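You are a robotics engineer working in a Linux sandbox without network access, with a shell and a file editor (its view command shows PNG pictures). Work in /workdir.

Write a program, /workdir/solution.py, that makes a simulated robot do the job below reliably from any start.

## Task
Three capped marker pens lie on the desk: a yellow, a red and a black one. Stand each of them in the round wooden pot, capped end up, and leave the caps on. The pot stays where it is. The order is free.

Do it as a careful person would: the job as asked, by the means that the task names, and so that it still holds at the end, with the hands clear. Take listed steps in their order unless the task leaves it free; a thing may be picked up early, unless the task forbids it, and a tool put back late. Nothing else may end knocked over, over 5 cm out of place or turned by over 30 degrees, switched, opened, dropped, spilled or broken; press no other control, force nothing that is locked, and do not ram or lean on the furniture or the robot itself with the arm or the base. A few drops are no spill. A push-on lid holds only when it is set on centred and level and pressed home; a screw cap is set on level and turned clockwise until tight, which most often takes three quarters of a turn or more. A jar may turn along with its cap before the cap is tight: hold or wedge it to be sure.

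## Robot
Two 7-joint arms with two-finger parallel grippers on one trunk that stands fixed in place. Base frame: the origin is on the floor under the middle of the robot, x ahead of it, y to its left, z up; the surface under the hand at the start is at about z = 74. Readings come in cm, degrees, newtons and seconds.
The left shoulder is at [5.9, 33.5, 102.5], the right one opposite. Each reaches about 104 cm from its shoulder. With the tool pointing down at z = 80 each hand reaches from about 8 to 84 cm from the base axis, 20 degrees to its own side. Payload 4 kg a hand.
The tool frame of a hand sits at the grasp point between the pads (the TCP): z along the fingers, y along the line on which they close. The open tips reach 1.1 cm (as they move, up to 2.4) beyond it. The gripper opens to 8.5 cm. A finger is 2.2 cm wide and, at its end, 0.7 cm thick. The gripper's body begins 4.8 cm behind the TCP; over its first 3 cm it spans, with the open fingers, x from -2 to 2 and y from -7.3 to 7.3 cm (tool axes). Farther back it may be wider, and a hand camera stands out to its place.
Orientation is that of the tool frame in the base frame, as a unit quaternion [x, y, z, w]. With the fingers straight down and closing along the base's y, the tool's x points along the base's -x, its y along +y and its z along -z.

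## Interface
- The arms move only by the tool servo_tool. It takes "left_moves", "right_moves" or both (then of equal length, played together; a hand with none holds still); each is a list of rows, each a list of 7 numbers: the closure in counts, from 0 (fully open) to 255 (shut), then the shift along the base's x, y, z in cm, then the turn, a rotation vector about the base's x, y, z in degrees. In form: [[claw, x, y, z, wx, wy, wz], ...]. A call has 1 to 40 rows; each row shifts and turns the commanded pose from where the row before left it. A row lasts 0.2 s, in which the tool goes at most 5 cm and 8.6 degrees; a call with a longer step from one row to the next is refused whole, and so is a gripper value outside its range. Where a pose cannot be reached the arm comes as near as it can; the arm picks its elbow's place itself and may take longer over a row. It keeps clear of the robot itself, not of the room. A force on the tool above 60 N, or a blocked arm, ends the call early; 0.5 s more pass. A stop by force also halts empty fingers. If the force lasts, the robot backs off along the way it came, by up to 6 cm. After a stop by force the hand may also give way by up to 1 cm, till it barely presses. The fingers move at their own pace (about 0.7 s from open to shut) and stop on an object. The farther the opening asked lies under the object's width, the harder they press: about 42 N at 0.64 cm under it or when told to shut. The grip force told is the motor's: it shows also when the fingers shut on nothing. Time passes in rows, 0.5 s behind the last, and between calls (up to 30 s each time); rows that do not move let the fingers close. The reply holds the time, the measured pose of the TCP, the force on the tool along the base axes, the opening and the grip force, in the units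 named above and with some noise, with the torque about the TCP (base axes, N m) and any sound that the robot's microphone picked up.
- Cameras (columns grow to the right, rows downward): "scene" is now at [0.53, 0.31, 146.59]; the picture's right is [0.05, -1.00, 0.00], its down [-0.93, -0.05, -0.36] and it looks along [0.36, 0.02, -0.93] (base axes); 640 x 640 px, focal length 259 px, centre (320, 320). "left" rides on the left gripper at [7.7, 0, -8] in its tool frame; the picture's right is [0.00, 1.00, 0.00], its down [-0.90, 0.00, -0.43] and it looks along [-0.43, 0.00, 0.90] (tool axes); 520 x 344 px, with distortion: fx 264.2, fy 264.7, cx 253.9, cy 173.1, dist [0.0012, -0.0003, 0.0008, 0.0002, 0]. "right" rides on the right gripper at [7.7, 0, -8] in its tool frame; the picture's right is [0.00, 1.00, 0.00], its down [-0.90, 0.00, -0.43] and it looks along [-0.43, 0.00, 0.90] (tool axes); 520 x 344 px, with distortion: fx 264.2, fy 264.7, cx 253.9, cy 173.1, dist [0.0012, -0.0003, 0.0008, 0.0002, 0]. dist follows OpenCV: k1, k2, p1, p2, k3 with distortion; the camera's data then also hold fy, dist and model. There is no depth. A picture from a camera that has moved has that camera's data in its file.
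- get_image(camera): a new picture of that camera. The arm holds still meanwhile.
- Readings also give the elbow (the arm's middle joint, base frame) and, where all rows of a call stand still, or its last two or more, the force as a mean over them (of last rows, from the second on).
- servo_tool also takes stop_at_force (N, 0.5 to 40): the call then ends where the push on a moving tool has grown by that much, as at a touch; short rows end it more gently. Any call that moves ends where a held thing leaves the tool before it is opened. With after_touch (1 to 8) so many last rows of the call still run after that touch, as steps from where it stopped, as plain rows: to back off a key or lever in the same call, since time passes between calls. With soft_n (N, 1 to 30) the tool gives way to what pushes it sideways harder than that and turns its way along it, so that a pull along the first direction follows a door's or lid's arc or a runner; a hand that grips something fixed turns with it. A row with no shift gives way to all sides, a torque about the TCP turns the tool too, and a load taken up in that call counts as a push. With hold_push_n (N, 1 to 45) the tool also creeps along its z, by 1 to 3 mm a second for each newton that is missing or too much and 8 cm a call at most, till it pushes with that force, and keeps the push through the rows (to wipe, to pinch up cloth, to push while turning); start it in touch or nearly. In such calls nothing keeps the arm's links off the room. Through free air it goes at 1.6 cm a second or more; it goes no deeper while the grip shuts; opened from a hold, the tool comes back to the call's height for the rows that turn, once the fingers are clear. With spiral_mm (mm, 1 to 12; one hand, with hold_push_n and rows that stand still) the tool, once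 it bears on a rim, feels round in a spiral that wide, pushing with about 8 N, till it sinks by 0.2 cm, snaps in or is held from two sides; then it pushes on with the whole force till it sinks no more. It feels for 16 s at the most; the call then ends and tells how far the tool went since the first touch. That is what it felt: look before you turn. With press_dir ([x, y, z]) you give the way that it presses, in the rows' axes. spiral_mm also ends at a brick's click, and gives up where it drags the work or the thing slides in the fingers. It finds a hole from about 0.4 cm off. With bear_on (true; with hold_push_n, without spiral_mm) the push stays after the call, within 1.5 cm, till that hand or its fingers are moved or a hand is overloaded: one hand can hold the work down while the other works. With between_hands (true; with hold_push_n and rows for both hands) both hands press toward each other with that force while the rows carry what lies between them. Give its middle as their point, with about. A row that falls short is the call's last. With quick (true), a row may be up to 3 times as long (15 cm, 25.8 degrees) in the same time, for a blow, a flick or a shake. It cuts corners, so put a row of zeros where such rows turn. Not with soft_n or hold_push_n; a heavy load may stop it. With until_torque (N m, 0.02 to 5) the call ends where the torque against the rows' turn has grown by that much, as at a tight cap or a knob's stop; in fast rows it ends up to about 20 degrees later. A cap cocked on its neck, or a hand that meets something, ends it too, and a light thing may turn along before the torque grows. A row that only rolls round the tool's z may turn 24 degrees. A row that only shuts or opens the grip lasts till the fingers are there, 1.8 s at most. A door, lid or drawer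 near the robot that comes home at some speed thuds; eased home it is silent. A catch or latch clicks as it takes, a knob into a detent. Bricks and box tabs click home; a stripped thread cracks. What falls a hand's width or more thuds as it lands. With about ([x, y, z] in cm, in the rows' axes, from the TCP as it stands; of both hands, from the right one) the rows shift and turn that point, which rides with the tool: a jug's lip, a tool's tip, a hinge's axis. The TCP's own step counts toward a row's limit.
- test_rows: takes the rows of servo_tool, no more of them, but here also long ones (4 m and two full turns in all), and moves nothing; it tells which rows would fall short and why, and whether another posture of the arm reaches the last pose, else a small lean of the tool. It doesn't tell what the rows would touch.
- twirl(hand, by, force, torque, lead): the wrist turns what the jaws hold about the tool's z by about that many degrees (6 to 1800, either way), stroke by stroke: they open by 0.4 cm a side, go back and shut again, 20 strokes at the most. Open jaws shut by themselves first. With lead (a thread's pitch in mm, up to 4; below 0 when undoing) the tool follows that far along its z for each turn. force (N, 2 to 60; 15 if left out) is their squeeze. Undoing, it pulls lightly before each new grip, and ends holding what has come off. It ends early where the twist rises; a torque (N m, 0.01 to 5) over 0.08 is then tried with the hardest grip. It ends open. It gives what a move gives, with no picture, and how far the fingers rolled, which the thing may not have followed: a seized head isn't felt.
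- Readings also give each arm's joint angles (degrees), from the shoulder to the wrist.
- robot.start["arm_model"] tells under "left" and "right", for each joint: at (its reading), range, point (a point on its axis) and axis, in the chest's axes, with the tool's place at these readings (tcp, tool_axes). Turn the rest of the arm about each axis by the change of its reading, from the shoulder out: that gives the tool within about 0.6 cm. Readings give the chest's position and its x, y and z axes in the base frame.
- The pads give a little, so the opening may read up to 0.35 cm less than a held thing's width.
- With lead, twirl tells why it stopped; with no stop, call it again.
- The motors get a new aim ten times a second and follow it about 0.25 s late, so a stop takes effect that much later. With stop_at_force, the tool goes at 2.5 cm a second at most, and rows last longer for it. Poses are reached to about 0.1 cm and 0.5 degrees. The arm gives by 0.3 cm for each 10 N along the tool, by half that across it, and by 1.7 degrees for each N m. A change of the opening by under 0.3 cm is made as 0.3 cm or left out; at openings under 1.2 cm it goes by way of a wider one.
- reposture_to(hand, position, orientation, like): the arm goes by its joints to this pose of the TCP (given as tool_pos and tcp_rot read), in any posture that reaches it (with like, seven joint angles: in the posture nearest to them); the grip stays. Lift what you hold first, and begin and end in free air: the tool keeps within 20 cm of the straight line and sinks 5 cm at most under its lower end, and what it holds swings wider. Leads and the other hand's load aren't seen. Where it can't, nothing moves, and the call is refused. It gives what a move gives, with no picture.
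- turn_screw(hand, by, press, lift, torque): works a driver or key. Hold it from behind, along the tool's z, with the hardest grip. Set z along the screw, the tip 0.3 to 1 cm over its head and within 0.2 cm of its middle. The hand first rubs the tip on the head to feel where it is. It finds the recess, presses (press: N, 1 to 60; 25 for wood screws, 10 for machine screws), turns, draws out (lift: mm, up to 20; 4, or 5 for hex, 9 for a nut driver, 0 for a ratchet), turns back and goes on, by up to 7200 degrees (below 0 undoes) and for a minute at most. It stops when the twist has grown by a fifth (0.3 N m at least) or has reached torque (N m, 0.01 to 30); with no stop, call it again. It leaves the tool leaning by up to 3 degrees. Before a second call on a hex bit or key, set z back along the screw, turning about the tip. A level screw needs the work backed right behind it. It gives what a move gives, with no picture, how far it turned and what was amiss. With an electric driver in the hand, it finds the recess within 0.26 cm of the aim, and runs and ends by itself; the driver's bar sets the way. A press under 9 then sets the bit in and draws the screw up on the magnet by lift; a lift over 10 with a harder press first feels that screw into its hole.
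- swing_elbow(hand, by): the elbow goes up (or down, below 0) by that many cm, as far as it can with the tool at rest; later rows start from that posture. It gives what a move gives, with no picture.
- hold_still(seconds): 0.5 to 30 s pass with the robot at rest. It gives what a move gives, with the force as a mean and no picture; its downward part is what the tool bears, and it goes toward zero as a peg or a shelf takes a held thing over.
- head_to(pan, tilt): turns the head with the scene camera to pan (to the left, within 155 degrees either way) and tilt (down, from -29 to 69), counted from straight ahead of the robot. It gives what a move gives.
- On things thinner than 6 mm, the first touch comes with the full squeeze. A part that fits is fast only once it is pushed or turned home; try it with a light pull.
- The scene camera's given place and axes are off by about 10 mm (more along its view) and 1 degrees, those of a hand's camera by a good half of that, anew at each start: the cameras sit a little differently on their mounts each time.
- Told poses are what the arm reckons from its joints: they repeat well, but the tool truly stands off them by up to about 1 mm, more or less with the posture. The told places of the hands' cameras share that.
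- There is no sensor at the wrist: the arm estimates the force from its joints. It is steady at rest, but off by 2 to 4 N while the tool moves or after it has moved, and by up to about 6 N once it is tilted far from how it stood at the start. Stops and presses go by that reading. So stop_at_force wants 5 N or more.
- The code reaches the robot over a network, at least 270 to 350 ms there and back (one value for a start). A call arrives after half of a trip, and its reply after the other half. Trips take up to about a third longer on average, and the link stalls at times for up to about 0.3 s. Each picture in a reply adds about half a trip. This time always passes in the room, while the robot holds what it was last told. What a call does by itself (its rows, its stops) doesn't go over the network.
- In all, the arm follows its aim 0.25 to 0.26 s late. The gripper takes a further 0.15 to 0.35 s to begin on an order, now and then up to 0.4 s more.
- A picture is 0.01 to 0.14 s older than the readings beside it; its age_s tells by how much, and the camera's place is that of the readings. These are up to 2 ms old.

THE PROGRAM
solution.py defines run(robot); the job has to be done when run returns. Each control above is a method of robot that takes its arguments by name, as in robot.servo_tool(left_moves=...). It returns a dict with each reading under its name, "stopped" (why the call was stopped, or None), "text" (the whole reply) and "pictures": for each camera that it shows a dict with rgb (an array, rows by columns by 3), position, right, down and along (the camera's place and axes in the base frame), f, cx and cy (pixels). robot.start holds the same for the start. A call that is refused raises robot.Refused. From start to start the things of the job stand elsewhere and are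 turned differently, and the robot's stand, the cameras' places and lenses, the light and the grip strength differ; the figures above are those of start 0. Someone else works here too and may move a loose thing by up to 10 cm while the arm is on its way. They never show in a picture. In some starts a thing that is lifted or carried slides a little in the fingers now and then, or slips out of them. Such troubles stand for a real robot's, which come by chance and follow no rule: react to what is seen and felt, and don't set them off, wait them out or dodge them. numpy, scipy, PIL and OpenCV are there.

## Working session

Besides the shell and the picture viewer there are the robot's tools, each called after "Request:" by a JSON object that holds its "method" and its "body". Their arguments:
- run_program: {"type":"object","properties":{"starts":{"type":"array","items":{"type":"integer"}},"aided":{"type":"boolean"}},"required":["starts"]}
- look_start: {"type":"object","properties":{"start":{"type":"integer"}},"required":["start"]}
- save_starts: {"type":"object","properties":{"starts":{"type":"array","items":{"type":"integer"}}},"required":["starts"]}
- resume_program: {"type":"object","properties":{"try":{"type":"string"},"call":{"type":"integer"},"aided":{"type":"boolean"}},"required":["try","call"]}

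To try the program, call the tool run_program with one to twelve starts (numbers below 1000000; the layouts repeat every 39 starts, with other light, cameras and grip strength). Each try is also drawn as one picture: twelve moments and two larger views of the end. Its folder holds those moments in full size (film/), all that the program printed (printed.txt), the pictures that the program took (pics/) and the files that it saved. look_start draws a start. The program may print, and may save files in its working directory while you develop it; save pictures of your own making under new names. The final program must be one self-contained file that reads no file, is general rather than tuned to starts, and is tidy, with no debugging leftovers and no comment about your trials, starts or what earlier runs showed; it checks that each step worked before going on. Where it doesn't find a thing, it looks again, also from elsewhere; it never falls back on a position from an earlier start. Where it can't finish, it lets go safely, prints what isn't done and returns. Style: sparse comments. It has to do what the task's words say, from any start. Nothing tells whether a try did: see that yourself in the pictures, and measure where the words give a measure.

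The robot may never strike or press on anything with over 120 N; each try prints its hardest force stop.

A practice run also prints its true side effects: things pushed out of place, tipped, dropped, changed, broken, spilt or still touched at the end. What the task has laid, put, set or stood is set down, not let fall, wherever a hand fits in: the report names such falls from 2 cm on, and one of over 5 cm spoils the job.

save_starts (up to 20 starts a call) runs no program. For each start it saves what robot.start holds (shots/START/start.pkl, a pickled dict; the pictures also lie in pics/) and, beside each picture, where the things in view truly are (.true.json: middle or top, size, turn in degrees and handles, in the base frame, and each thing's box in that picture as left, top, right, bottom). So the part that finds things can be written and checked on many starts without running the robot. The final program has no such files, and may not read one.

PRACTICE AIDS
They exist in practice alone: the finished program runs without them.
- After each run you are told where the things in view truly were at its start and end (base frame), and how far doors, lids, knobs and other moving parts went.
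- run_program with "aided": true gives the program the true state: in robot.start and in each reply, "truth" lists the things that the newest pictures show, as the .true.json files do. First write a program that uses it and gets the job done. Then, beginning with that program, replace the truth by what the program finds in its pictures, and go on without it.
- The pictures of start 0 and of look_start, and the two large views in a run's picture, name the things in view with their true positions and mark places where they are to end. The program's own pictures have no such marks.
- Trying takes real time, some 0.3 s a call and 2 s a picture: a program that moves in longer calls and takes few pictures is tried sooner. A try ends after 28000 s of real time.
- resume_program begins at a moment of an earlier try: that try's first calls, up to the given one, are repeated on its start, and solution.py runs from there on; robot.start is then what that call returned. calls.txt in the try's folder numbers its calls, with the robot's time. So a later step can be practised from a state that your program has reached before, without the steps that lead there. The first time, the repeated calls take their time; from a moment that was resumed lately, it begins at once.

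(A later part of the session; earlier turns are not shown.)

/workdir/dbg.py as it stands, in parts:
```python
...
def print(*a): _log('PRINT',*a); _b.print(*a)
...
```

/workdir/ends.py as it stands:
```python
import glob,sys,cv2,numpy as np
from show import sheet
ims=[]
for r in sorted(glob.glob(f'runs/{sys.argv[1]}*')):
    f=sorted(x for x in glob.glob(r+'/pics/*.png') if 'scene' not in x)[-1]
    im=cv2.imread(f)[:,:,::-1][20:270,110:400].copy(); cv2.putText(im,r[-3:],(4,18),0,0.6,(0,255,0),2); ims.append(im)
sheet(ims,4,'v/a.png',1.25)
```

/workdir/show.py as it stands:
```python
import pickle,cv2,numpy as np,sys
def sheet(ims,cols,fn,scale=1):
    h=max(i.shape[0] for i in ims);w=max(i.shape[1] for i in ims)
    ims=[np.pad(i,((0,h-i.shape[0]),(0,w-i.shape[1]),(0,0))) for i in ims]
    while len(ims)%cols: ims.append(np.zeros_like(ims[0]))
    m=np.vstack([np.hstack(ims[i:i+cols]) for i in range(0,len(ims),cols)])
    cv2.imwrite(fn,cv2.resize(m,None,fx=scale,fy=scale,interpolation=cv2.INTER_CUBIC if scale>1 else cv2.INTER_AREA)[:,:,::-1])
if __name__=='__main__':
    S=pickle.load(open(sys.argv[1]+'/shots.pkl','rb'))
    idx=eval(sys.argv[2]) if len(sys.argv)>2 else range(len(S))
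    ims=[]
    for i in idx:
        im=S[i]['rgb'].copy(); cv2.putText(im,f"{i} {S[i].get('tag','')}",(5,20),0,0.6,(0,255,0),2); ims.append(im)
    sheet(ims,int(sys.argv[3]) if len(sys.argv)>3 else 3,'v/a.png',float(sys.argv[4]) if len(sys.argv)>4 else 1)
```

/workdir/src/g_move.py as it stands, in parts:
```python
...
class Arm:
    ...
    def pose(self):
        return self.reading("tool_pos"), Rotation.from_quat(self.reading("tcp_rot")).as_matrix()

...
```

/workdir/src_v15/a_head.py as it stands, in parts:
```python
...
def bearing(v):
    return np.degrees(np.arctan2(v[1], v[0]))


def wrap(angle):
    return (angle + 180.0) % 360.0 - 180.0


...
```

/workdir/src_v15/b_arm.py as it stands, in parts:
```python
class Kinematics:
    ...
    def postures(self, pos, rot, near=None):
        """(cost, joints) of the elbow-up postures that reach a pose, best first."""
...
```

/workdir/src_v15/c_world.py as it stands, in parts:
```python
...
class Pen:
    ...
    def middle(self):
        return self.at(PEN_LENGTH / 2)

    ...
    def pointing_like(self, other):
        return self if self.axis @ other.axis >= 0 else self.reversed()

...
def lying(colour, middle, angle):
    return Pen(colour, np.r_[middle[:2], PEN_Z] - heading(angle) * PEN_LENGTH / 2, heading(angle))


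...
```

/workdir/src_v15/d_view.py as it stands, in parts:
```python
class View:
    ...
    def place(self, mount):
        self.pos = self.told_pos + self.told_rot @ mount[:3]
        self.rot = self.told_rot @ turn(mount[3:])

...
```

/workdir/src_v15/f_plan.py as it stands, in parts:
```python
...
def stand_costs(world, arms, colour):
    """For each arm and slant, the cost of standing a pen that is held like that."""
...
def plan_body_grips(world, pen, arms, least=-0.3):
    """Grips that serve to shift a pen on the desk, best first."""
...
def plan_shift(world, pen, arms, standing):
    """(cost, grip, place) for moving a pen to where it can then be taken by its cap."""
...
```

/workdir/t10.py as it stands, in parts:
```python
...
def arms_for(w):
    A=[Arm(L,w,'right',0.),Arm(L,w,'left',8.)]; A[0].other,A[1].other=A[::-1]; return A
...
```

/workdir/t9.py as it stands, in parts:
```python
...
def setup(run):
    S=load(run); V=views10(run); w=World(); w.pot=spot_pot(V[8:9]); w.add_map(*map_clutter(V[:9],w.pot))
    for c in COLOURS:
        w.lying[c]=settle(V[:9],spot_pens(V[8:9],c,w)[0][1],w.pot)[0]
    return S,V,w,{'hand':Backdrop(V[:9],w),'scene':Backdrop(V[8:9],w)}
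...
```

View /workdir/v/b.png

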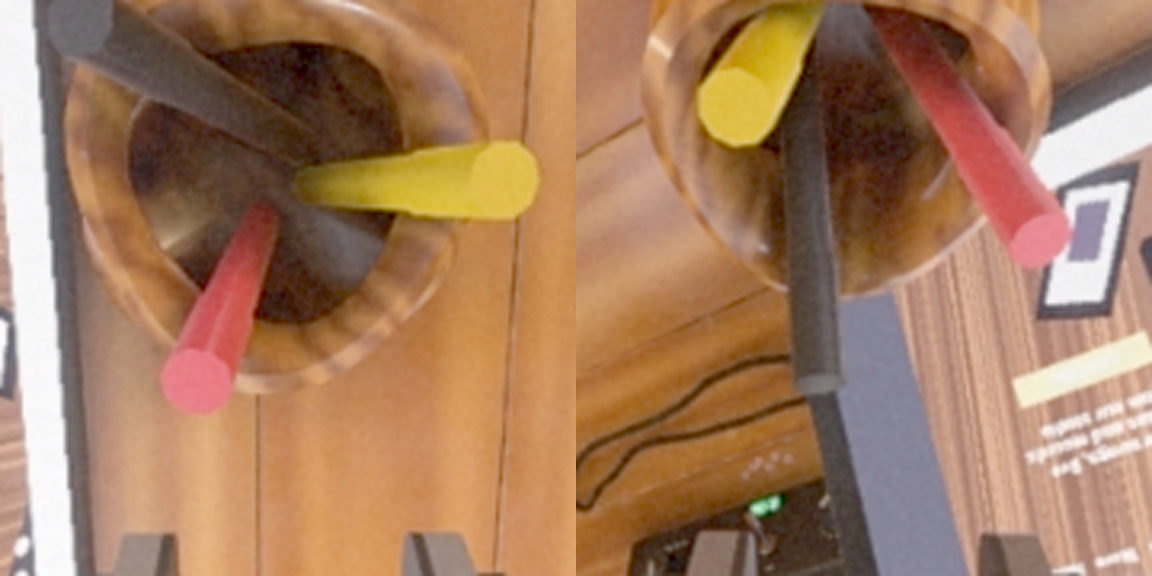

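Request:
{"method": "run_program", "body": {"starts": [524,526,528,530,532,534,536,538,540,542,546,549], "aided": false}}

```text
start 524: the program ran to its end; ended at 385 s after 150 calls; force stops 0; side effects: none; picture: runs/026_start524/film.png
truly, at the start (base frame, cm): marker pen middle [40.0, 10.9, 74.7], turned 0.0 degrees; marker pen middle [40.8, -20.5, 74.7], turned -1.0 degrees; marker pen middle [30.9, -25.6, 74.7], turned 0.0 degrees; computer mouse middle [47.4, -39.1, 76.5], turned -150.0 degrees; burl pen pot middle [48.0, 0.0, 79.1], turned 0.0 degrees; mouse mat middle [43.4, -37.6, 74.1], turned -4.0 degrees; marker cap middle [40.0, 5.0, 74.8], turned 0.0 degrees; near screen middle [76.7, -28.5, 113.6], turned -103.0 degrees; marker cap middle [40.7, -26.4, 74.8], turned -1.0 degrees; tablet computer middle [60.7, 7.7, 84.1], turned -89.0 degrees; toy elephant middle [75.4, -23.4, 84.7], turned -70.0 degrees; audio interface monitor knob middle [71.1, -26.0, 78.2], turned to 135.0 degrees (shut 0.0, open 270.0); marker cap middle [30.9, -31.5, 74.8], turned 0.0 degrees; three-way outlet splitter middle [65.2, -56.9, 75.4], turned 8.0 degrees; audio interface phantom switch middle [70.6, -18.5, 78.0], turned to -0.0 degrees (shut 0.0, open 50.0); interface lead middle [65.8, -15.3, 74.5]
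truly, at the end (base frame, cm): marker pen middle [49.6, -2.3, 81.3], turned 169.0 degrees; marker pen middle [48.7, 2.6, 81.2], turned -177.0 degrees; marker pen middle [45.6, -1.5, 81.3], turned 180.0 degrees; headphones middle [44.1, 46.5, 78.6], turned -160.0 degrees; little desk lamp middle [64.8, 56.0, 101.7], turned 0.0 degrees; computer mouse middle [47.4, -39.1, 76.5], turned -150.0 degrees; mouse mat middle [43.4, -37.6, 74.1], turned -4.0 degrees; mug middle [62.8, 38.2, 80.8], turned -55.0 degrees; near screen middle [76.7, -28.5, 113.6], turned -103.0 degrees; far screen middle [76.2, 26.7, 113.6], turned -74.0 degrees
truly, parts that move: audio interface monitor knob turns from 0 (shut) to 270 (open) degrees: 135 at the start, 135 to 135 on the way, 135 at the end; audio interface phantom switch turns from 0 (shut) to 50 (open) degrees: -0 at the start, -0 to -0 on the way, -0 at the end; audio interface gain knob turns from 0 (shut) to 270 (open) degrees: 0 at the start, 0 to 0 on the way, 0 at the end
all three pens stand in the pot

start 526: the program ran to its end; ended at 373 s after 153 calls; force stops 0; side effects: none; picture: runs/026_start526/film.png
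truly, at the start (base frame, cm): marker pen middle [40.0, 15.9, 74.7], turned 0.0 degrees; pen pot top [48.0, 5.0, 75.2], turned 0.0 degrees; marker pen middle [40.8, -15.5, 74.7], turned -1.0 degrees; marker pen middle [30.9, -20.6, 74.7], turned 0.0 degrees; tablet power button middle [64.2, 23.7, 94.1], slid to -0.0 (shut 0.0, open 0.1); tablet computer middle [60.7, 12.7, 84.1], turned -89.0 degrees; near screen middle [76.7, -23.5, 113.6], turned -103.0 degrees; burl pen pot middle [48.0, 5.0, 79.1], turned 0.0 degrees; marker cap middle [40.7, -21.4, 74.8], turned -1.0 degrees; computer mouse middle [47.4, -34.1, 76.5], turned -150.0 degrees; far screen middle [76.2, 31.7, 113.6], turned -74.0 degrees; mouse mat middle [43.4, -32.6, 74.1], turned -4.0 degrees; toy elephant middle [75.4, -18.4, 84.7], turned -70.0 degrees; marker cap middle [40.0, 10.0, 74.8], turned 0.0 degrees; audio interface monitor knob middle [71.1, -21.0, 78.2], turned to 135.0 degrees (shut 0.0, open 270.0); audio interface phantom switch middle [70.6, -13.5, 78.0], turned to -0.0 degrees (shut 0.0, open 50.0)
truly, at the end (base frame, cm): marker pen middle [49.8, 2.8, 81.3], turned 168.0 degrees; pen pot top [48.0, 5.0, 75.2], turned 0.0 degrees; marker pen middle [48.9, 7.7, 81.3], turned -171.0 degrees; headphones middle [44.1, 51.5, 78.6], turned -160.0 degrees; tablet power button middle [64.2, 23.7, 94.1], slid to -0.0 (shut 0.0, open 0.1); computer mouse middle [47.4, -34.1, 76.5], turned -150.0 degrees; mouse mat middle [43.4, -32.6, 74.1], turned -4.0 degrees; little desk lamp middle [64.8, 61.0, 101.7], turned 0.0 degrees; mug middle [62.8, 43.2, 80.8], turned -55.0 degrees; far screen middle [76.2, 31.7, 113.6], turned -74.0 degrees; marker cap middle [49.5, 9.0, 87.0],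 turned -171.0 degrees; near screen middle [76.7, -23.5, 113.6], turned -103.0 degrees; three-way outlet splitter middle [65.2, -51.9, 75.4], turned 8.0 degrees
truly, parts that move: tablet power button slides from 0 (shut) to 1 (open) mm: -0 at the start, -0 to -0 on the way, -0 at the end; audio interface monitor knob turns from 0 (shut) to 270 (open) degrees: 135 at the start, 135 to 135 on the way, 135 at the end; audio interface phantom switch turns from 0 (shut) to 50 (open) degrees: -0 at the start, -0 to -0 on the way, -0 at the end; audio interface gain knob turns from 0 (shut) to 270 (open) degrees: 0 at the start, 0 to 0 on the way, 0 at the end
all three pens stand in the pot

start 528: the program ran to its end; ended at 405 s after 178 calls; force stops 0; side effects: none; picture: runs/026_start528/film.png
truly, at the start (base frame, cm): marker pen middle [45.0, 15.9, 74.7], turned 0.0 degrees; marker pen middle [45.8, -15.5, 74.7], turned -1.0 degrees; marker pen middle [35.9, -20.6, 74.7], turned 0.0 degrees; tablet computer middle [65.7, 12.7, 84.1], turned -89.0 degrees; burl pen pot middle [53.0, 5.0, 79.1], turned 0.0 degrees; marker cap middle [45.0, 10.0, 74.8], turned 0.0 degrees; marker cap middle [45.7, -21.4, 74.8], turned -1.0 degrees; computer mouse middle [52.4, -34.1, 76.5], turned -150.0 degrees; near screen middle [81.7, -23.5, 113.6], turned -103.0 degrees; mouse mat middle [48.4, -32.6, 74.1], turned -4.0 degrees; headphones middle [49.1, 51.5, 78.6], turned -160.0 degrees; marker cap middle [35.9, -26.5, 74.8], turned 0.0 degrees; mug middle [67.8, 43.2, 80.8], turned -55.0 degrees; far screen middle [81.2, 31.7, 113.6], turned -74.0 degrees; toy elephant middle [80.4, -18.4, 84.7], turned -70.0 degrees; audio interface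 monitor knob middle [76.1, -21.0, 78.2], turned to 135.0 degrees (shut 0.0, open 270.0)
truly, at the end (base frame, cm): marker pen middle [55.7, 5.4, 81.3], turned 138.0 degrees; marker pen middle [50.5, 3.9, 81.3], turned -174.0 degrees; marker pen middle [52.4, 7.8, 81.3], turned 166.0 degrees; headphones middle [49.1, 51.5, 78.6], turned -160.0 degrees; computer mouse middle [52.4, -34.1, 76.5], turned -150.0 degrees; mouse mat middle [48.4, -32.6, 74.1], turned -4.0 degrees; little desk lamp middle [69.8, 61.0, 101.7], turned 0.0 degrees; mug middle [67.8, 43.2, 80.8], turned -55.0 degrees; marker cap middle [51.9, 9.1, 87.0], turned 166.0 degrees; far screen middle [81.2, 31.7, 113.6], turned -74.0 degrees
truly, parts that move: audio interface monitor knob turns from 0 (shut) to 270 (open) degrees: 135 at the start, 135 to 135 on the way, 135 at the end; audio interface phantom switch turns from 0 (shut) to 50 (open) degrees: -0 at the start, -0 to -0 on the way, -0 at the end; audio interface gain knob turns from 0 (shut) to 270 (open) degrees: 0 at the start, 0 to 0 on the way, 0 at the end; far screen power button slides from 0 (shut) to 2 (open) mm: -0 at the start, -0 to -0 on the way, -0 at the end
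the red pen slipped out of the fingers; looking again
all three pens stand in the pot

start 530: the program ran to its end; ended at 372 s after 156 calls; force stops 0; side effects: none; picture: runs/026_start530/film.png
truly, at the start (base frame, cm): marker pen middle [40.0, 10.9, 74.7], turned 0.0 degrees; pen pot top [48.0, 0.0, 75.2], turned 0.0 degrees; marker pen middle [40.8, -20.5, 74.7], turned -1.0 degrees; marker pen middle [30.9, -25.6, 74.7], turned 0.0 degrees; tablet computer middle [60.7, 7.7, 84.1], turned -89.0 degrees; burl pen pot middle [48.0, 0.0, 79.1], turned 0.0 degrees; marker cap middle [40.0, 5.0, 74.8], turned 0.0 degrees; near screen middle [76.7, -28.5, 113.6], turned -103.0 degrees; marker cap middle [40.7, -26.4, 74.8], turned -1.0 degrees; computer mouse middle [47.4, -39.1, 76.5], turned -150.0 degrees; far screen middle [76.2, 26.7, 113.6], turned -74.0 degrees; mouse mat middle [43.4, -37.6, 74.1], turned -4.0 degrees; toy elephant middle [75.4, -23.4, 84.7], turned -70.0 degrees; marker cap middle [30.9, -31.5, 74.8], turned 0.0 degrees; audio interface gain knob middle [71.1, -14.0, 78.2], turned to 0.0 degrees (shut 0.0, open 270.0); audio interface monitor knob middle [71.1, -26.0, 78.2], turned to 135.0 degrees (shut 0.0, open 270.0)
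truly, at the end (base frame, cm): pen pot top [48.0, 0.0, 75.2], turned 0.0 degrees; marker pen middle [45.6, -1.5, 81.3], turned -159.0 degrees; marker pen middle [48.6, 2.7, 81.3], turned 163.0 degrees; headphones middle [44.1, 46.5, 78.6], turned -160.0 degrees; little desk lamp middle [64.8, 56.0, 101.7], turned 0.0 degrees; computer mouse middle [47.4, -39.1, 76.5], turned -150.0 degrees; mouse mat middle [43.4, -37.6, 74.1], turned -4.0 degrees; mug middle [62.8, 38.2, 80.8], turned -55.0 degrees; near screen middle [76.7, -28.5, 113.6], turned -103.0 degrees; far screen middle [76.2, 26.7, 113.6], turned -74.0 degrees
truly, parts that move: audio interface gain knob turns from 0 (shut) to 270 (open) degrees: 0 at the start, 0 to 0 on the way, 0 at the end; audio interface monitor knob turns from 0 (shut) to 270 (open) degrees: 135 at the start, 135 to 135 on the way, 135 at the end; audio interface phantom switch turns from 0 (shut) to 50 (open) degrees: -0 at the start, -0 to -0 on the way, -0 at the end; far screen power button slides from 0 (shut) to 2 (open) mm: -0 at the start, -0 to -0 on the way, -0 at the end
all three pens stand in the pot

start 532: the program ran to its end; ended at 377 s after 161 calls; force stops 0; side effects: none; picture: runs/026_start532/film.png
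truly, at the start (base frame, cm): marker pen middle [40.0, 15.9, 74.7], turned 0.0 degrees; pen pot top [48.0, 5.0, 75.2], turned 0.0 degrees; marker pen middle [40.8, -15.5, 74.7], turned -1.0 degrees; marker pen middle [30.9, -20.6, 74.7], turned 0.0 degrees; tablet power button middle [64.2, 23.7, 94.1], slid to -0.0 (shut 0.0, open 0.1); tablet computer middle [60.7, 12.7, 84.1], turned -89.0 degrees; near screen middle [76.7, -23.5, 113.6], turned -103.0 degrees; burl pen pot middle [48.0, 5.0, 79.1], turned 0.0 degrees; far screen middle [76.2, 31.7, 113.6], turned -74.0 degrees; marker cap middle [40.7, -21.4, 74.8], turned -1.0 degrees; computer mouse middle [47.4, -34.1, 76.5], turned -150.0 degrees; toy elephant middle [75.4, -18.4, 84.7], turned -70.0 degrees; mouse mat middle [43.4, -32.6, 74.1], turned -4.0 degrees; marker cap middle [40.0, 10.0, 74.8], turned 0.0 degrees; audio interface monitor knob middle [71.1, -21.0, 78.2], turned to 135.0 degrees (shut 0.0, open 270.0); audio interface phantom switch middle [70.6, -13.5, 78.0], turned to -0.0 degrees (shut 0.0, open 50.0)
truly, at the end (base frame, cm): marker pen middle [50.8, 5.4, 81.3], turned 134.0 degrees; pen pot top [48.0, 5.0, 75.2], turned 0.0 degrees; marker pen middle [47.6, 7.9, 81.3], turned -171.0 degrees; marker pen middle [46.4, 2.9, 81.2], turned -179.0 degrees; headphones middle [44.1, 51.5, 78.6], turned -160.0 degrees; tablet power button middle [64.2, 23.7, 94.1], slid to -0.0 (shut 0.0, open 0.1); computer mouse middle [47.4, -34.1, 76.5], turned -150.0 degrees; mouse mat middle [43.4, -32.6, 74.1], turned -4.0 degrees; little desk lamp middle [64.8, 61.0, 101.7], turned 0.0 degrees; mug middle [62.8, 43.2, 80.8], turned -55.0 degrees; far screen middle [76.2, 31.7, 113.6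], turned -74.0 degrees; marker cap middle [47.3, 8.9, 87.1], turned -171.0 degrees; near screen middle [76.7, -23.5, 113.6], turned -103.0 degrees; marker cap middle [51.9, 5.6, 87.1], turned 134.0 degrees; three-way outlet splitter middle [65.2, -51.9, 75.4], turned 8.0 degrees
truly, parts that move: tablet power button slides from 0 (shut) to 1 (open) mm: -0 at the start, -0 to -0 on the way, -0 at the end; audio interface monitor knob turns from 0 (shut) to 270 (open) degrees: 135 at the start, 135 to 135 on the way, 135 at the end; audio interface phantom switch turns from 0 (shut) to 50 (open) degrees: -0 at the start, -0 to -0 on the way, -0 at the end; audio interface gain knob turns from 0 (shut) to 270 (open) degrees: 0 at the start, 0 to 0 on the way, 0 at the end
all three pens stand in the pot

start 534: the program ran to its end; ended at 413 s after 183 calls; force stops 0; side effects: none; picture: runs/026_start534/film.png
truly, at the start (base frame, cm): marker pen middle [35.0, 10.9, 74.7], turned 0.0 degrees; pen pot top [43.0, 0.0, 75.2], turned 0.0 degrees; marker pen middle [35.8, -20.5, 74.7], turned -1.0 degrees; marker pen middle [25.9, -25.6, 74.7], turned 0.0 degrees; tablet computer middle [55.7, 7.7, 84.1], turned -89.0 degrees; burl pen pot middle [43.0, 0.0, 79.1], turned 0.0 degrees; marker cap middle [35.0, 5.0, 74.8], turned 0.0 degrees; near screen middle [71.7, -28.5, 113.6], turned -103.0 degrees; computer mouse middle [42.4, -39.1, 76.5], turned -150.0 degrees; toy elephant middle [70.4, -23.4, 84.7], turned -70.0 degrees; marker cap middle [35.7, -26.4, 74.8], turned -1.0 degrees; mouse mat middle [38.4, -37.6, 74.1], turned -4.0 degrees; audio interface monitor knob middle [66.1, -26.0, 78.2], turned to 135.0 degrees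 (shut 0.0, open 270.0); audio interface gain knob middle [66.1, -14.0, 78.2], turned to 0.0 degrees (shut 0.0, open 270.0); interface lead middle [60.8, -15.3, 74.5]; audio interface phantom switch middle [65.6, -18.5, 78.0], turned to -0.0 degrees (shut 0.0, open 50.0)
truly, at the end (base frame, cm): marker pen middle [45.9, -0.1, 81.3], turned 149.0 degrees; pen pot top [43.0, 0.0, 75.2], turned 0.0 degrees; marker pen middle [43.9, 2.6, 81.3], turned 17.0 degrees; marker pen middle [40.9, -1.8, 81.3], turned 177.0 degrees; little desk lamp middle [59.8, 56.0, 101.7], turned 0.0 degrees; headphones middle [39.1, 46.5, 78.6], turned -160.0 degrees; computer mouse middle [42.4, -39.1, 76.5], turned -150.0 degrees; mug middle [57.8, 38.2, 80.8], turned -55.0 degrees; mouse mat middle [38.4, -37.6, 74.1], turned -4.0 degrees; near screen middle [71.7, -28.5, 113.6], turned -103.0 degrees; far screen middle [71.2, 26.7, 113.6], turned -74.0 degrees; three-way outlet splitter middle [60.2, -56.9, 75.4], turned 8.0 degrees; toy elephant middle [70.4, -23.4, 84.7], turned -70.0 degrees; marker cap middle [44.5, 4.0, 87.0], turned 17.0 degrees; audio interface monitor knob middle [66.1, -26.0, 78.2], turned to 135.0 degrees (shut 0.0, open 270.0); marker cap middle [40.1, -3.0, 87.0], turned 177.0 degrees
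truly, parts that move: audio interface monitor knob turns from 0 (shut) to 270 (open) degrees: 135 at the start, 135 to 135 on the way, 135 at the end; audio interface gain knob turns from 0 (shut) to 270 (open) degrees: 0 at the start, 0 to 0 on the way, 0 at the end; audio interface phantom switch turns from 0 (shut) to 50 (open) degrees: -0 at the start, -0 to -0 on the way, -0 at the end
the red pen slipped out of the fingers; looking again
all three pens stand in the pot

start 536: the program ran to its end; ended at 428 s after 177 calls; force stops 0; side effects: none; picture: runs/026_start536/film.png
truly, at the start (base frame, cm): marker pen middle [35.0, 15.9, 74.7], turned 0.0 degrees; pen pot top [43.0, 5.0, 75.2], turned 0.0 degrees; marker pen middle [35.8, -15.5, 74.7], turned -1.0 degrees; marker pen middle [25.9, -20.6, 74.7], turned 0.0 degrees; tablet power button middle [59.2, 23.7, 94.1], slid to -0.0 (shut 0.0, open 0.1); tablet computer middle [55.7, 12.7, 84.1], turned -89.0 degrees; near screen middle [71.7, -23.5, 113.6], turned -103.0 degrees; far screen middle [71.2, 31.7, 113.6], turned -74.0 degrees; toy elephant middle [70.4, -18.4, 84.7], turned -70.0 degrees; burl pen pot middle [43.0, 5.0, 79.1], turned 0.0 degrees; audio interface monitor knob middle [66.1, -21.0, 78.2], turned to 135.0 degrees (shut 0.0, open 270.0); computer mouse middle [42.4, -34.1, 76.5], turned -150.0 degrees; audio interface phantom switch middle [65.6, -13.5, 78.0], turned to -0.0 degrees (shut 0.0, open 50.0); marker cap middle [35.7, -21.4, 74.8], turned -1.0 degrees; audio interface gain knob middle [66.1, -9.0, 78.2], turned to 0.0 degrees (shut 0.0, open 270.0); interface lead middle [60.8, -10.3, 74.5]
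truly, at the end (base frame, cm): marker pen middle [41.2, 2.9, 81.3], turned 178.0 degrees; pen pot top [43.0, 5.0, 75.2], turned 0.0 degrees; marker pen middle [43.8, 7.7, 81.3], turned -168.0 degrees; headphones middle [39.1, 51.5, 78.6], turned -160.0 degrees; tablet power button middle [59.2, 23.7, 94.1], slid to -0.0 (shut 0.0, open 0.1); little desk lamp middle [59.8, 61.0, 101.7], turned 0.0 degrees; computer mouse middle [42.4, -34.1, 76.5], turned -150.0 degrees; mug middle [57.8, 43.2, 80.8], turned -55.0 degrees; far screen middle [71.2, 31.7, 113.6], turned -74.0 degrees; mouse mat middle [38.4, -32.6, 74.1], turned -4.0 degrees; near screen middle [71.7, -23.5, 113.6], turned -103.0 degrees; marker cap middle [44.5, 8.9, 87.0], turned -168.0 degrees; marker cap middle [39.5, 7.1, 87.1], turned -154.0 degrees; three-way outlet splitter middle [60.2, -51.9, 75.4], turned 8.0 degrees; tablet computer middle [55.7, 12.7, 84.1], turned -89.0 degrees
truly, parts that move: tablet power button slides from 0 (shut) to 1 (open) mm: -0 at the start, -0 to -0 on the way, -0 at the end; audio interface monitor knob turns from 0 (shut) to 270 (open) degrees: 135 at the start, 135 to 135 on the way, 135 at the end; audio interface phantom switch turns from 0 (shut) to 50 (open) degrees: -0 at the start, -0 to -0 on the way, -0 at the end; audio interface gain knob turns from 0 (shut) to 270 (open) degrees: 0 at the start, 0 to 0 on the way, 0 at the end
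all three pens stand in the pot

start 538: the program ran to its end; ended at 461 s after 189 calls; force stops 0; side effects: none; picture: runs/026_start538/film.png
truly, at the start (base frame, cm): marker pen middle [35.0, 15.9, 74.7], turned 0.0 degrees; pen pot top [43.0, 5.0, 75.2], turned 0.0 degrees; marker pen middle [35.8, -15.5, 74.7], turned -1.0 degrees; marker pen middle [25.9, -20.6, 74.7], turned 0.0 degrees; tablet power button middle [59.2, 23.7, 94.1], slid to -0.0 (shut 0.0, open 0.1); tablet computer middle [55.7, 12.7, 84.1], turned -89.0 degrees; near screen middle [71.7, -23.5, 113.6], turned -103.0 degrees; burl pen pot middle [43.0, 5.0, 79.1], turned 0.0 degrees; far screen middle [71.2, 31.7, 113.6], turned -74.0 degrees; toy elephant middle [70.4, -18.4, 84.7], turned -70.0 degrees; marker cap middle [35.0, 10.0, 74.8], turned 0.0 degrees; computer mouse middle [42.4, -34.1, 76.5], turned -150.0 degrees; audio interface monitor knob middle [66.1, -21.0, 78.2], turned to 135.0 degrees (shut 0.0, open 270.0); marker cap middle [35.7, -21.4, 74.8], turned -1.0 degrees; audio interface phantom switch middle [65.6, -13.5, 78.0], turned to -0.0 degrees (shut 0.0, open 50.0); mouse mat middle [38.4, -32.6, 74.1], turned -4.0 degrees
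truly, at the end (base frame, cm): pen pot top [43.0, 5.0, 75.2], turned 0.0 degrees; marker pen middle [42.4, 7.7, 81.2], turned -174.0 degrees; headphones middle [39.1, 51.5, 78.6], turned -160.0 degrees; tablet power button middle [59.2, 23.7, 94.1], slid to -0.0 (shut 0.0, open 0.1); computer mouse middle [42.4, -34.1, 76.5], turned -150.0 degrees; mug middle [57.8, 43.2, 80.8], turned -55.0 degrees; far screen middle [71.2, 31.7, 113.6], turned -74.0 degrees; mouse mat middle [38.4, -32.6, 74.1], turned -4.0 degrees; near screen middle [71.7, -23.5, 113.6], turned -103.0 degrees; marker cap middle [42.2, 9.3, 86.9], turned -174.0 degrees; three-way outlet splitter middle [60.2, -51.9, 75.4], turned 8.0 degrees; tablet computer middle [55.7, 12.7, 84.1], turned -89.0 degrees; marker cap middle [39.7, 2.8, 87.1], turned 179.0 degrees
truly, parts that move: tablet power button slides from 0 (shut) to 1 (open) mm: -0 at the start, -0 to -0 on the way, -0 at the end; audio interface monitor knob turns from 0 (shut) to 270 (open) degrees: 135 at the start, 135 to 135 on the way, 135 at the end; audio interface phantom switch turns from 0 (shut) to 50 (open) degrees: -0 at the start, -0 to -0 on the way, -0 at the end; audio interface gain knob turns from 0 (shut) to 270 (open) degrees: 0 at the start, 0 to 0 on the way, 0 at the end
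all three pens stand in the pot

start 540: the program ran to its end; ended at 468 s after 207 calls; force stops 0; side effects: none; picture: runs/026_start540/film.png
truly, at the start (base frame, cm): marker pen middle [35.0, 15.9, 74.7], turned 0.0 degrees; pen pot top [43.0, 5.0, 75.2], turned 0.0 degrees; marker pen middle [35.8, -15.5, 74.7], turned -1.0 degrees; marker pen middle [25.9, -20.6, 74.7], turned 0.0 degrees; tablet computer middle [55.7, 12.7, 84.1], turned -89.0 degrees; burl pen pot middle [43.0, 5.0, 79.1], turned 0.0 degrees; computer mouse middle [42.4, -34.1, 76.5], turned -150.0 degrees; toy elephant middle [70.4, -18.4, 84.7], turned -70.0 degrees; near screen middle [71.7, -23.5, 113.6], turned -103.0 degrees; audio interface monitor knob middle [66.1, -21.0, 78.2], turned to 135.0 degrees (shut 0.0, open 270.0); mouse mat middle [38.4, -32.6, 74.1], turned -4.0 degrees; marker cap middle [35.0, 10.0, 74.8], turned 0.0 degrees; far screen middle [71.2, 31.7, 113.6], turned -74.0 degrees; three-way outlet splitter middle [60.2, -51.9, 75.4], turned 8.0 degrees; audio interface phantom switch middle [65.6, -13.5, 78.0], turned to -0.0 degrees (shut 0.0, open 50.0); marker cap middle [35.7, -21.4, 74.8], turned -1.0 degrees
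truly, at the end (base frame, cm): pen pot top [43.0, 5.0, 75.2], turned 0.0 degrees; marker pen middle [42.8, 7.7, 81.3], turned 154.0 degrees; headphones middle [39.1, 51.5, 78.6], turned -160.0 degrees; computer mouse middle [42.4, -34.1, 76.5], turned -150.0 degrees; mug middle [57.8, 43.2, 80.8], turned -55.0 degrees; far screen middle [71.2, 31.7, 113.6], turned -74.0 degrees; mouse mat middle [38.4, -32.6, 74.1], turned -4.0 degrees; near screen middle [71.7, -23.5, 113.6], turned -103.0 degrees; marker cap middle [42.7, 9.3, 87.0], turned 154.0 degrees; three-way outlet splitter middle [60.2, -51.9, 75.4], turned 8.0 degrees; tablet computer middle [55.7, 12.7, 84.1], turned -89.0 degrees
truly, parts that move: audio interface monitor knob turns from 0 (shut) to 270 (open) degrees: 135 at the start, 135 to 135 on the way, 135 at the end; audio interface phantom switch turns from 0 (shut) to 50 (open) degrees: -0 at the start, -0 to -0 on the way, -0 at the end; audio interface gain knob turns from 0 (shut) to 270 (open) degrees: 0 at the start, 0 to 0 on the way, 0 at the end
the red pen slipped out of the fingers; looking again
the black pen slipped out of the fingers; looking again
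the right arm fell short: out of reach; looking again
the right arm fell short: out of reach; looking again
the right arm fell short: out of reach; looking again
the right arm fell short: out of reach; looking again
the right arm fell short: out of reach; looking again
all three pens stand in the pot

start 542: the program ran to its end; ended at 535 s after 224 calls; force stops 0; side effects: none; picture: runs/026_start542/film.png
truly, at the start (base frame, cm): marker pen middle [35.0, 15.9, 74.7], turned 0.0 degrees; pen pot top [43.0, 5.0, 75.2], turned 0.0 degrees; marker pen middle [35.8, -15.5, 74.7], turned -1.0 degrees; marker pen middle [25.9, -20.6, 74.7], turned 0.0 degrees; tablet power button middle [59.2, 23.7, 94.1], slid to -0.0 (shut 0.0, open 0.1); near screen middle [71.7, -23.5, 113.6], turned -103.0 degrees; tablet computer middle [55.7, 12.7, 84.1], turned -89.0 degrees; burl pen pot middle [43.0, 5.0, 79.1], turned 0.0 degrees; toy elephant middle [70.4, -18.4, 84.7], turned -70.0 degrees; computer mouse middle [42.4, -34.1, 76.5], turned -150.0 degrees; audio interface monitor knob middle [66.1, -21.0, 78.2], turned to 135.0 degrees (shut 0.0, open 270.0); marker cap middle [35.0, 10.0, 74.8], turned 0.0 degrees; marker cap middle [35.7, -21.4, 74.8], turned -1.0 degrees; audio interface phantom switch middle [65.6, -13.5, 78.0], turned to -0.0 degrees (shut 0.0, open 50.0); mouse mat middle [38.4, -32.6, 74.1], turned -4.0 degrees; far screen middle [71.2, 31.7, 113.6], turned -74.0 degrees
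truly, at the end (base frame, cm): marker pen middle [40.5, 3.6, 81.3], turned 180.0 degrees; pen pot top [43.0, 5.0, 75.2], turned 0.0 degrees; marker pen middle [42.4, 7.7, 81.3], turned -175.0 degrees; marker pen middle [45.0, 2.9, 81.3], turned 53.0 degrees; headphones middle [39.1, 51.5, 78.6], turned -160.0 degrees; tablet power button middle [59.2, 23.7, 94.1], slid to -0.0 (shut 0.0, open 0.1); little desk lamp middle [59.8, 61.0, 101.7], turned 0.0 degrees; computer mouse middle [42.4, -34.1, 76.5], turned -150.0 degrees; mug middle [57.8, 43.2, 80.8], turned -55.0 degrees; far screen middle [71.2, 31.7, 113.6], turned -74.0 degrees; mouse mat middle [38.4, -32.6, 74.1], turned -4.0 degrees; near screen middle [71.7, -23.5, 113.6], turned -103.0 degrees; marker cap middle [42.1, 9.3, 86.9], turned -175.0 degrees; three-way outlet splitter middle [60.2, -51.9, 75.4], turned 8.0 degrees; tablet computer middle [55.7, 12.7, 84.1], turned -89.0 degrees; marker cap middle [39.5, 2.9, 87.1], turned 180.0 degrees
truly, parts that move: tablet power button slides from 0 (shut) to 1 (open) mm: -0 at the start, -0 to -0 on the way, -0 at the end; audio interface monitor knob turns from 0 (shut) to 270 (open) degrees: 135 at the start, 135 to 135 on the way, 135 at the end; audio interface phantom switch turns from 0 (shut) to 50 (open) degrees: -0 at the start, -0 to -0 on the way, -0 at the end; audio interface gain knob turns from 0 (shut) to 270 (open) degrees: 0 at the start, 0 to 0 on the way, 0 at the end; far screen power button slides from 0 (shut) to 2 (open) mm: -0 at the start, -0 to -0 on the way, -0 at the end
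the black pen slipped out of the fingers; looking again
the black pen slipped out of the fingers; looking again
the black pen slipped out of the fingers; looking again
all three pens stand in the pot

start 546: the program ran to its end; ended at 469 s after 206 calls; force stops 0; side effects: none; picture: runs/026_start546/film.png
truly, at the start (base frame, cm): marker pen middle [35.0, 15.9, 74.7], turned 0.0 degrees; pen pot top [36.0, -1.1, 75.2], turned 80.0 degrees; marker pen middle [35.8, -15.5, 74.7], turned -1.0 degrees; marker pen middle [25.9, -20.6, 74.7], turned 0.0 degrees; tablet power button middle [59.2, 23.7, 94.1], slid to -0.0 (shut 0.0, open 0.1); tablet computer middle [55.7, 12.7, 84.1], turned -89.0 degrees; near screen middle [71.7, -23.5, 113.6], turned -103.0 degrees; computer mouse middle [42.4, -34.1, 76.5], turned -150.0 degrees; toy elephant middle [70.4, -18.4, 84.7], turned -70.0 degrees; audio interface monitor knob middle [66.1, -21.0, 78.2], turned to 135.0 degrees (shut 0.0, open 270.0); mouse mat middle [38.4, -32.6, 74.1], turned -4.0 degrees; burl pen pot middle [36.0, -1.1, 79.1], turned 80.0 degrees; marker cap middle [35.7, -21.4, 74.8], turned -1.0 degrees; audio interface gain knob middle [66.1, -9.0, 78.2], turned to 0.0 degrees (shut 0.0, open 270.0); audio interface phantom switch middle [65.6, -13.5, 78.0], turned to -0.0 degrees (shut 0.0, open 50.0); marker cap middle [35.0, 10.0, 74.8], turned 0.0 degrees
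truly, at the end (base frame, cm): marker pen middle [34.3, -3.4, 81.3], turned -167.0 degrees; pen pot top [36.0, -1.1, 75.2], turned 80.0 degrees; marker pen middle [35.3, 1.6, 81.3], turned -146.0 degrees; marker pen middle [38.4, -2.4, 81.3], turned 176.0 degrees; headphones middle [39.1, 51.5, 78.6], turned -160.0 degrees; tablet power button middle [59.2, 23.7, 94.1], slid to -0.0 (shut 0.0, open 0.1); little desk lamp middle [59.8, 61.0, 101.7], turned 0.0 degrees; computer mouse middle [42.4, -34.1, 76.5], turned -150.0 degrees; mug middle [57.8, 43.2, 80.8], turned -55.0 degrees; far screen middle [71.2, 31.7, 113.6], turned -74.0 degrees; mouse mat middle [38.4, -32.6, 74.1], turned -4.0 degrees; near screen middle [71.7, -23.5, 113.6], turned -103.0 degrees; three-way outlet splitter middle [60.2, -51.9, 75.4], turned 8.0 degrees; marker cap middle [33.9, -4.7, 87.0], turned -167.0 degrees; tablet computer middle [55.7, 12.7, 84.1], turned -89.0 degrees; marker cap middle [39.6, -3.2, 87.0], turned 176.0 degrees
truly, parts that move: tablet power button slides from 0 (shut) to 1 (open) mm: -0 at the start, -0 to -0 on the way, -0 at the end; audio interface monitor knob turns from 0 (shut) to 270 (open) degrees: 135 at the start, 135 to 135 on the way, 135 at the end; audio interface gain knob turns from 0 (shut) to 270 (open) degrees: 0 at the start, 0 to 0 on the way, 0 at the end; audio interface phantom switch turns from 0 (shut) to 50 (open) degrees: -0 at the start, -0 to -0 on the way, -0 at the end
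the black pen slipped out of the fingers; looking again
all three pens stand in the pot

start 549: the program ran to its end; ended at 318 s after 128 calls; force stops 0; side effects: none; picture: runs/026_start549/film.png
truly, at the start (base frame, cm): marker pen middle [45.0, 10.9, 74.7], turned 0.0 degrees; marker pen middle [45.8, -20.5, 74.7], turned -1.0 degrees; marker pen middle [35.9, -25.6, 74.7], turned 0.0 degrees; computer mouse middle [52.4, -39.1, 76.5], turned -150.0 degrees; mouse mat middle [48.4, -37.6, 74.1], turned -4.0 degrees; tablet power button middle [69.2, 18.7, 94.1], slid to -0.0 (shut 0.0, open 0.1); tablet computer middle [65.7, 7.7, 84.1], turned -89.0 degrees; marker cap middle [45.0, 5.0, 74.8], turned 0.0 degrees; marker cap middle [45.7, -26.4, 74.8], turned -1.0 degrees; three-way outlet splitter middle [70.2, -56.9, 75.4], turned 8.0 degrees; burl pen pot middle [56.6, -20.8, 79.1], turned 95.0 degrees; near screen middle [81.7, -28.5, 113.6], turned -103.0 degrees; marker cap middle [35.9, -31.5, 74.8], turned 0.0 degrees; audio interface monitor knob middle [76.1, -26.0, 78.2], turned to 135.0 degrees (shut 0.0, open 270.0); toy elephant middle [80.4, -23.4, 84.7], turned -70.0 degrees; far screen middle [81.2, 26.7, 113.6], turned -74.0 degrees
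truly, at the end (base frame, cm): marker pen middle [54.1, -21.9, 81.3], turned 163.0 degrees; marker pen middle [58.6, -22.7, 81.3], turned -166.0 degrees; marker pen middle [57.2, -18.1, 81.3], turned 171.0 degrees; marker cap middle [53.0, -23.0, 87.0], turned 163.0 degrees; headphones middle [49.1, 46.5, 78.6], turned -160.0 degrees; marker cap middle [59.4, -23.8, 87.0], turned -166.0 degrees; computer mouse middle [52.4, -39.1, 76.5], turned -150.0 degrees; mouse mat middle [48.4, -37.6, 74.1], turned -4.0 degrees; marker cap middle [57.5, -16.6, 87.0], turned 171.0 degrees; little desk lamp middle [69.8, 56.0, 101.7], turned 0.0 degrees; mug middle [67.8, 38.2, 80.8], turned -55.0 degrees; tablet power button middle [69.2, 18.7, 94.1], slid to -0.0 (shut 0.0, open 0.1); burl pen pot middle [56.6, -20.8, 79.1], turned 95.0 degrees
truly, parts that move: tablet power button slides from 0 (shut) to 1 (open) mm: -0 at the start, -0 to -0 on the way, -0 at the end; audio interface monitor knob turns from 0 (shut) to 270 (open) degrees: 135 at the start, 135 to 135 on the way, 135 at the end; audio interface phantom switch turns from 0 (shut) to 50 (open) degrees: -0 at the start, -0 to -0 on the way, -0 at the end; audio interface gain knob turns from 0 (shut) to 270 (open) degrees: 0 at the start, 0 to 0 on the way, 0 at the end
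all three pens stand in the pot
```

```bash
cd /workdir && python3 ends.py 026
```

```text
(no output)
```

View /workdir/v/a.png

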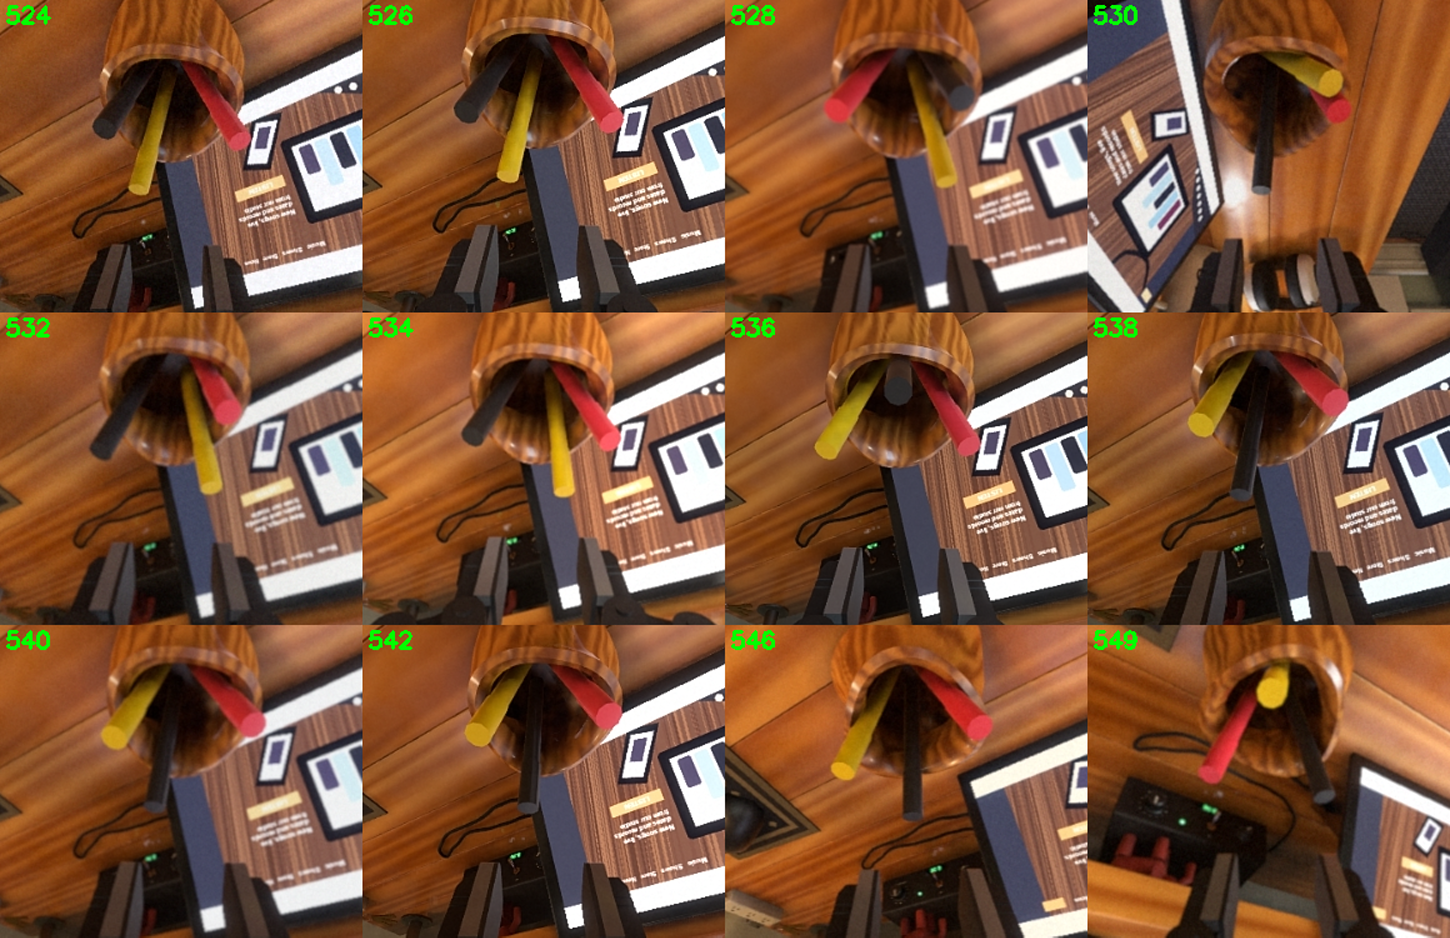

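```bash
cd /workdir && sed -n 135,175p runs/026_start540/calls.txt | awk '{printf "%s:%s:%s ", $1,$2,substr($4,1,5)}'; echo; sed -n 60,135p runs/026_start540/calls.txt | awk '{printf "%s:%s ", $1,substr($4,1,1)}'
```

```text
135:304.5:servo 136:306.5:servo 137:307.9:servo 138:320.7:repos 139:321.0:get_i 140:327.7:repos 141:328.0:get_i 142:331.2:repos 143:331.5:get_i 144:334.7:servo 145:340.0:repos 146:340.3:get_i 147:343.0:repos 148:343.3:get_i 149:345.1:servo 150:346.7:servo 151:348.5:servo 152:349.9:servo 153:351.0:servo 154:351.3:test_ 155:355.3:servo 156:356.9:servo 157:358.9:servo 158:359.9:servo 159:361.2:servo 160:362.2:servo 161:363.4:servo 162:364.6:servo 163:369.4:repos 164:369.7:get_i 165:375.2:repos 166:375.5:get_i 167:380.4:repos 168:380.7:get_i 169:383.6:repos 170:383.9:get_i 171:386.0:servo 172:390.2:repos 173:390.5:get_i 174:392.7:repos 175:393.0:get_i 
60:s 61:t 62:s 63:g 64:g 65:t 66:s 67:t 68:s 69:g 70:s 71:s 72:s 73:s 74:s 75:s 76:r 77:r 78:g 79:r 80:r 81:g 82:r 83:g 84:s 85:r 86:g 87:r 88:g 89:s 90:s 91:s 92:s 93:s 94:t 95:s 96:s 97:s 98:s 99:r 100:r 101:g 102:r 103:r 104:g 105:r 106:g 107:r 108:g 109:s 110:s 111:s 112:s 113:s 114:s 115:t 116:s 117:t 118:s 119:t 120:s 121:t 122:s 123:t 124:s 125:g 126:g 127:t 128:s 129:t 130:s 131:g 132:s 133:s 134:s 135:s 
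```

```bash
cd /workdir && cat > t26.py <<'E'
exec(open('t10.py').read().split("def one")[0])
for run in sys.argv[1:]:
    S,V,w,B=setup(run); A=arms_for(w)
    pen=w.lying['black'].pointing_like(lying('black',w.pot,-90)); w.lying={'black':pen}
    st=stand_costs(w,A,'black'); c,g,place=plan_shift(w,pen,A,st)
    print(run,'%.1f'%c,g.arm.side,g.hold,g.slant,g.flip,'%.1f'%g.cost,place.middle.round(1),round(bearing(place.axis)))
    print('  grips',[(x.arm.side[0],x.hold,x.slant,x.flip,round(float(x.cost),1)) for x in plan_body_grips(w,pen,A)[:6]])
    spin,way=wrap(bearing(place.axis)-bearing(pen.axis)),place.middle-pen.middle; j=None
    for s in (0,.5,1):
        p,r=g.pose(lying('black',pen.middle+s*way,bearing(pen.axis)+s*spin),w); o=g.arm.kin.postures(p,r,j)[0]; j=o[1]; print('  ',s,'%.1f'%o[0],j.round())
    for i,p in enumerate(S):
        q=np.array(p['state']['right_tool_pos'])
        if p['cam']=='right' and q[2]<85 and abs(q[0]-26)<2: print('   real at hover',p['state']['right_joint angles'])
E
python3 t26.py 024_start408 024_start402
```

```text
024_start408 4.3 right 4.5 72 True 1.5 [ 37.8 -13.8  74.8] -60
  grips [('r', 7, 72, True, 1.1), ('r', 4.5, 72, True, 1.5), ('r', 7, 55, True, 1.6), ('r', 9, 55, True, 1.9), ('r', 9, 72, True, 1.9), ('r', 4.5, 55, True, 2.3)]
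   0 0.5 [  51.   35.   -0.  132.   23.   29. -163.]
   0.5 0.1 [  51.   38.    0.  123.   27.   33. -151.]
   1 0.0 [  39.   41.  -15.  116.   44.   40. -150.]
   real at hover [2.7, 44.1, -64.4, 132.2, 54.5, 62.2, 162.2]
024_start402 2.7 right 7 72 True 0.7 [33.9 -6.7 74.8] -75
  grips [('r', 7, 72, True, 0.7), ('r', 9, 72, True, 1.2), ('r', 4.5, 72, True, 1.3), ('r', 7, 55, True, 1.6), ('r', 9, 55, True, 2.0), ('r', 4.5, 90, False, 2.1)]
   0 0.4 [  53.   36.   -0.  128.   20.   32. -162.]
   0.5 0.1 [  55.   39.    0.  118.   20.   38. -154.]
   1 0.1 [  55.   43.    0.  107.   20.   44. -146.]
   real at hover [11.1, 45.8, -62.0, 125.5, 51.8, 64.2, 161.5]
```

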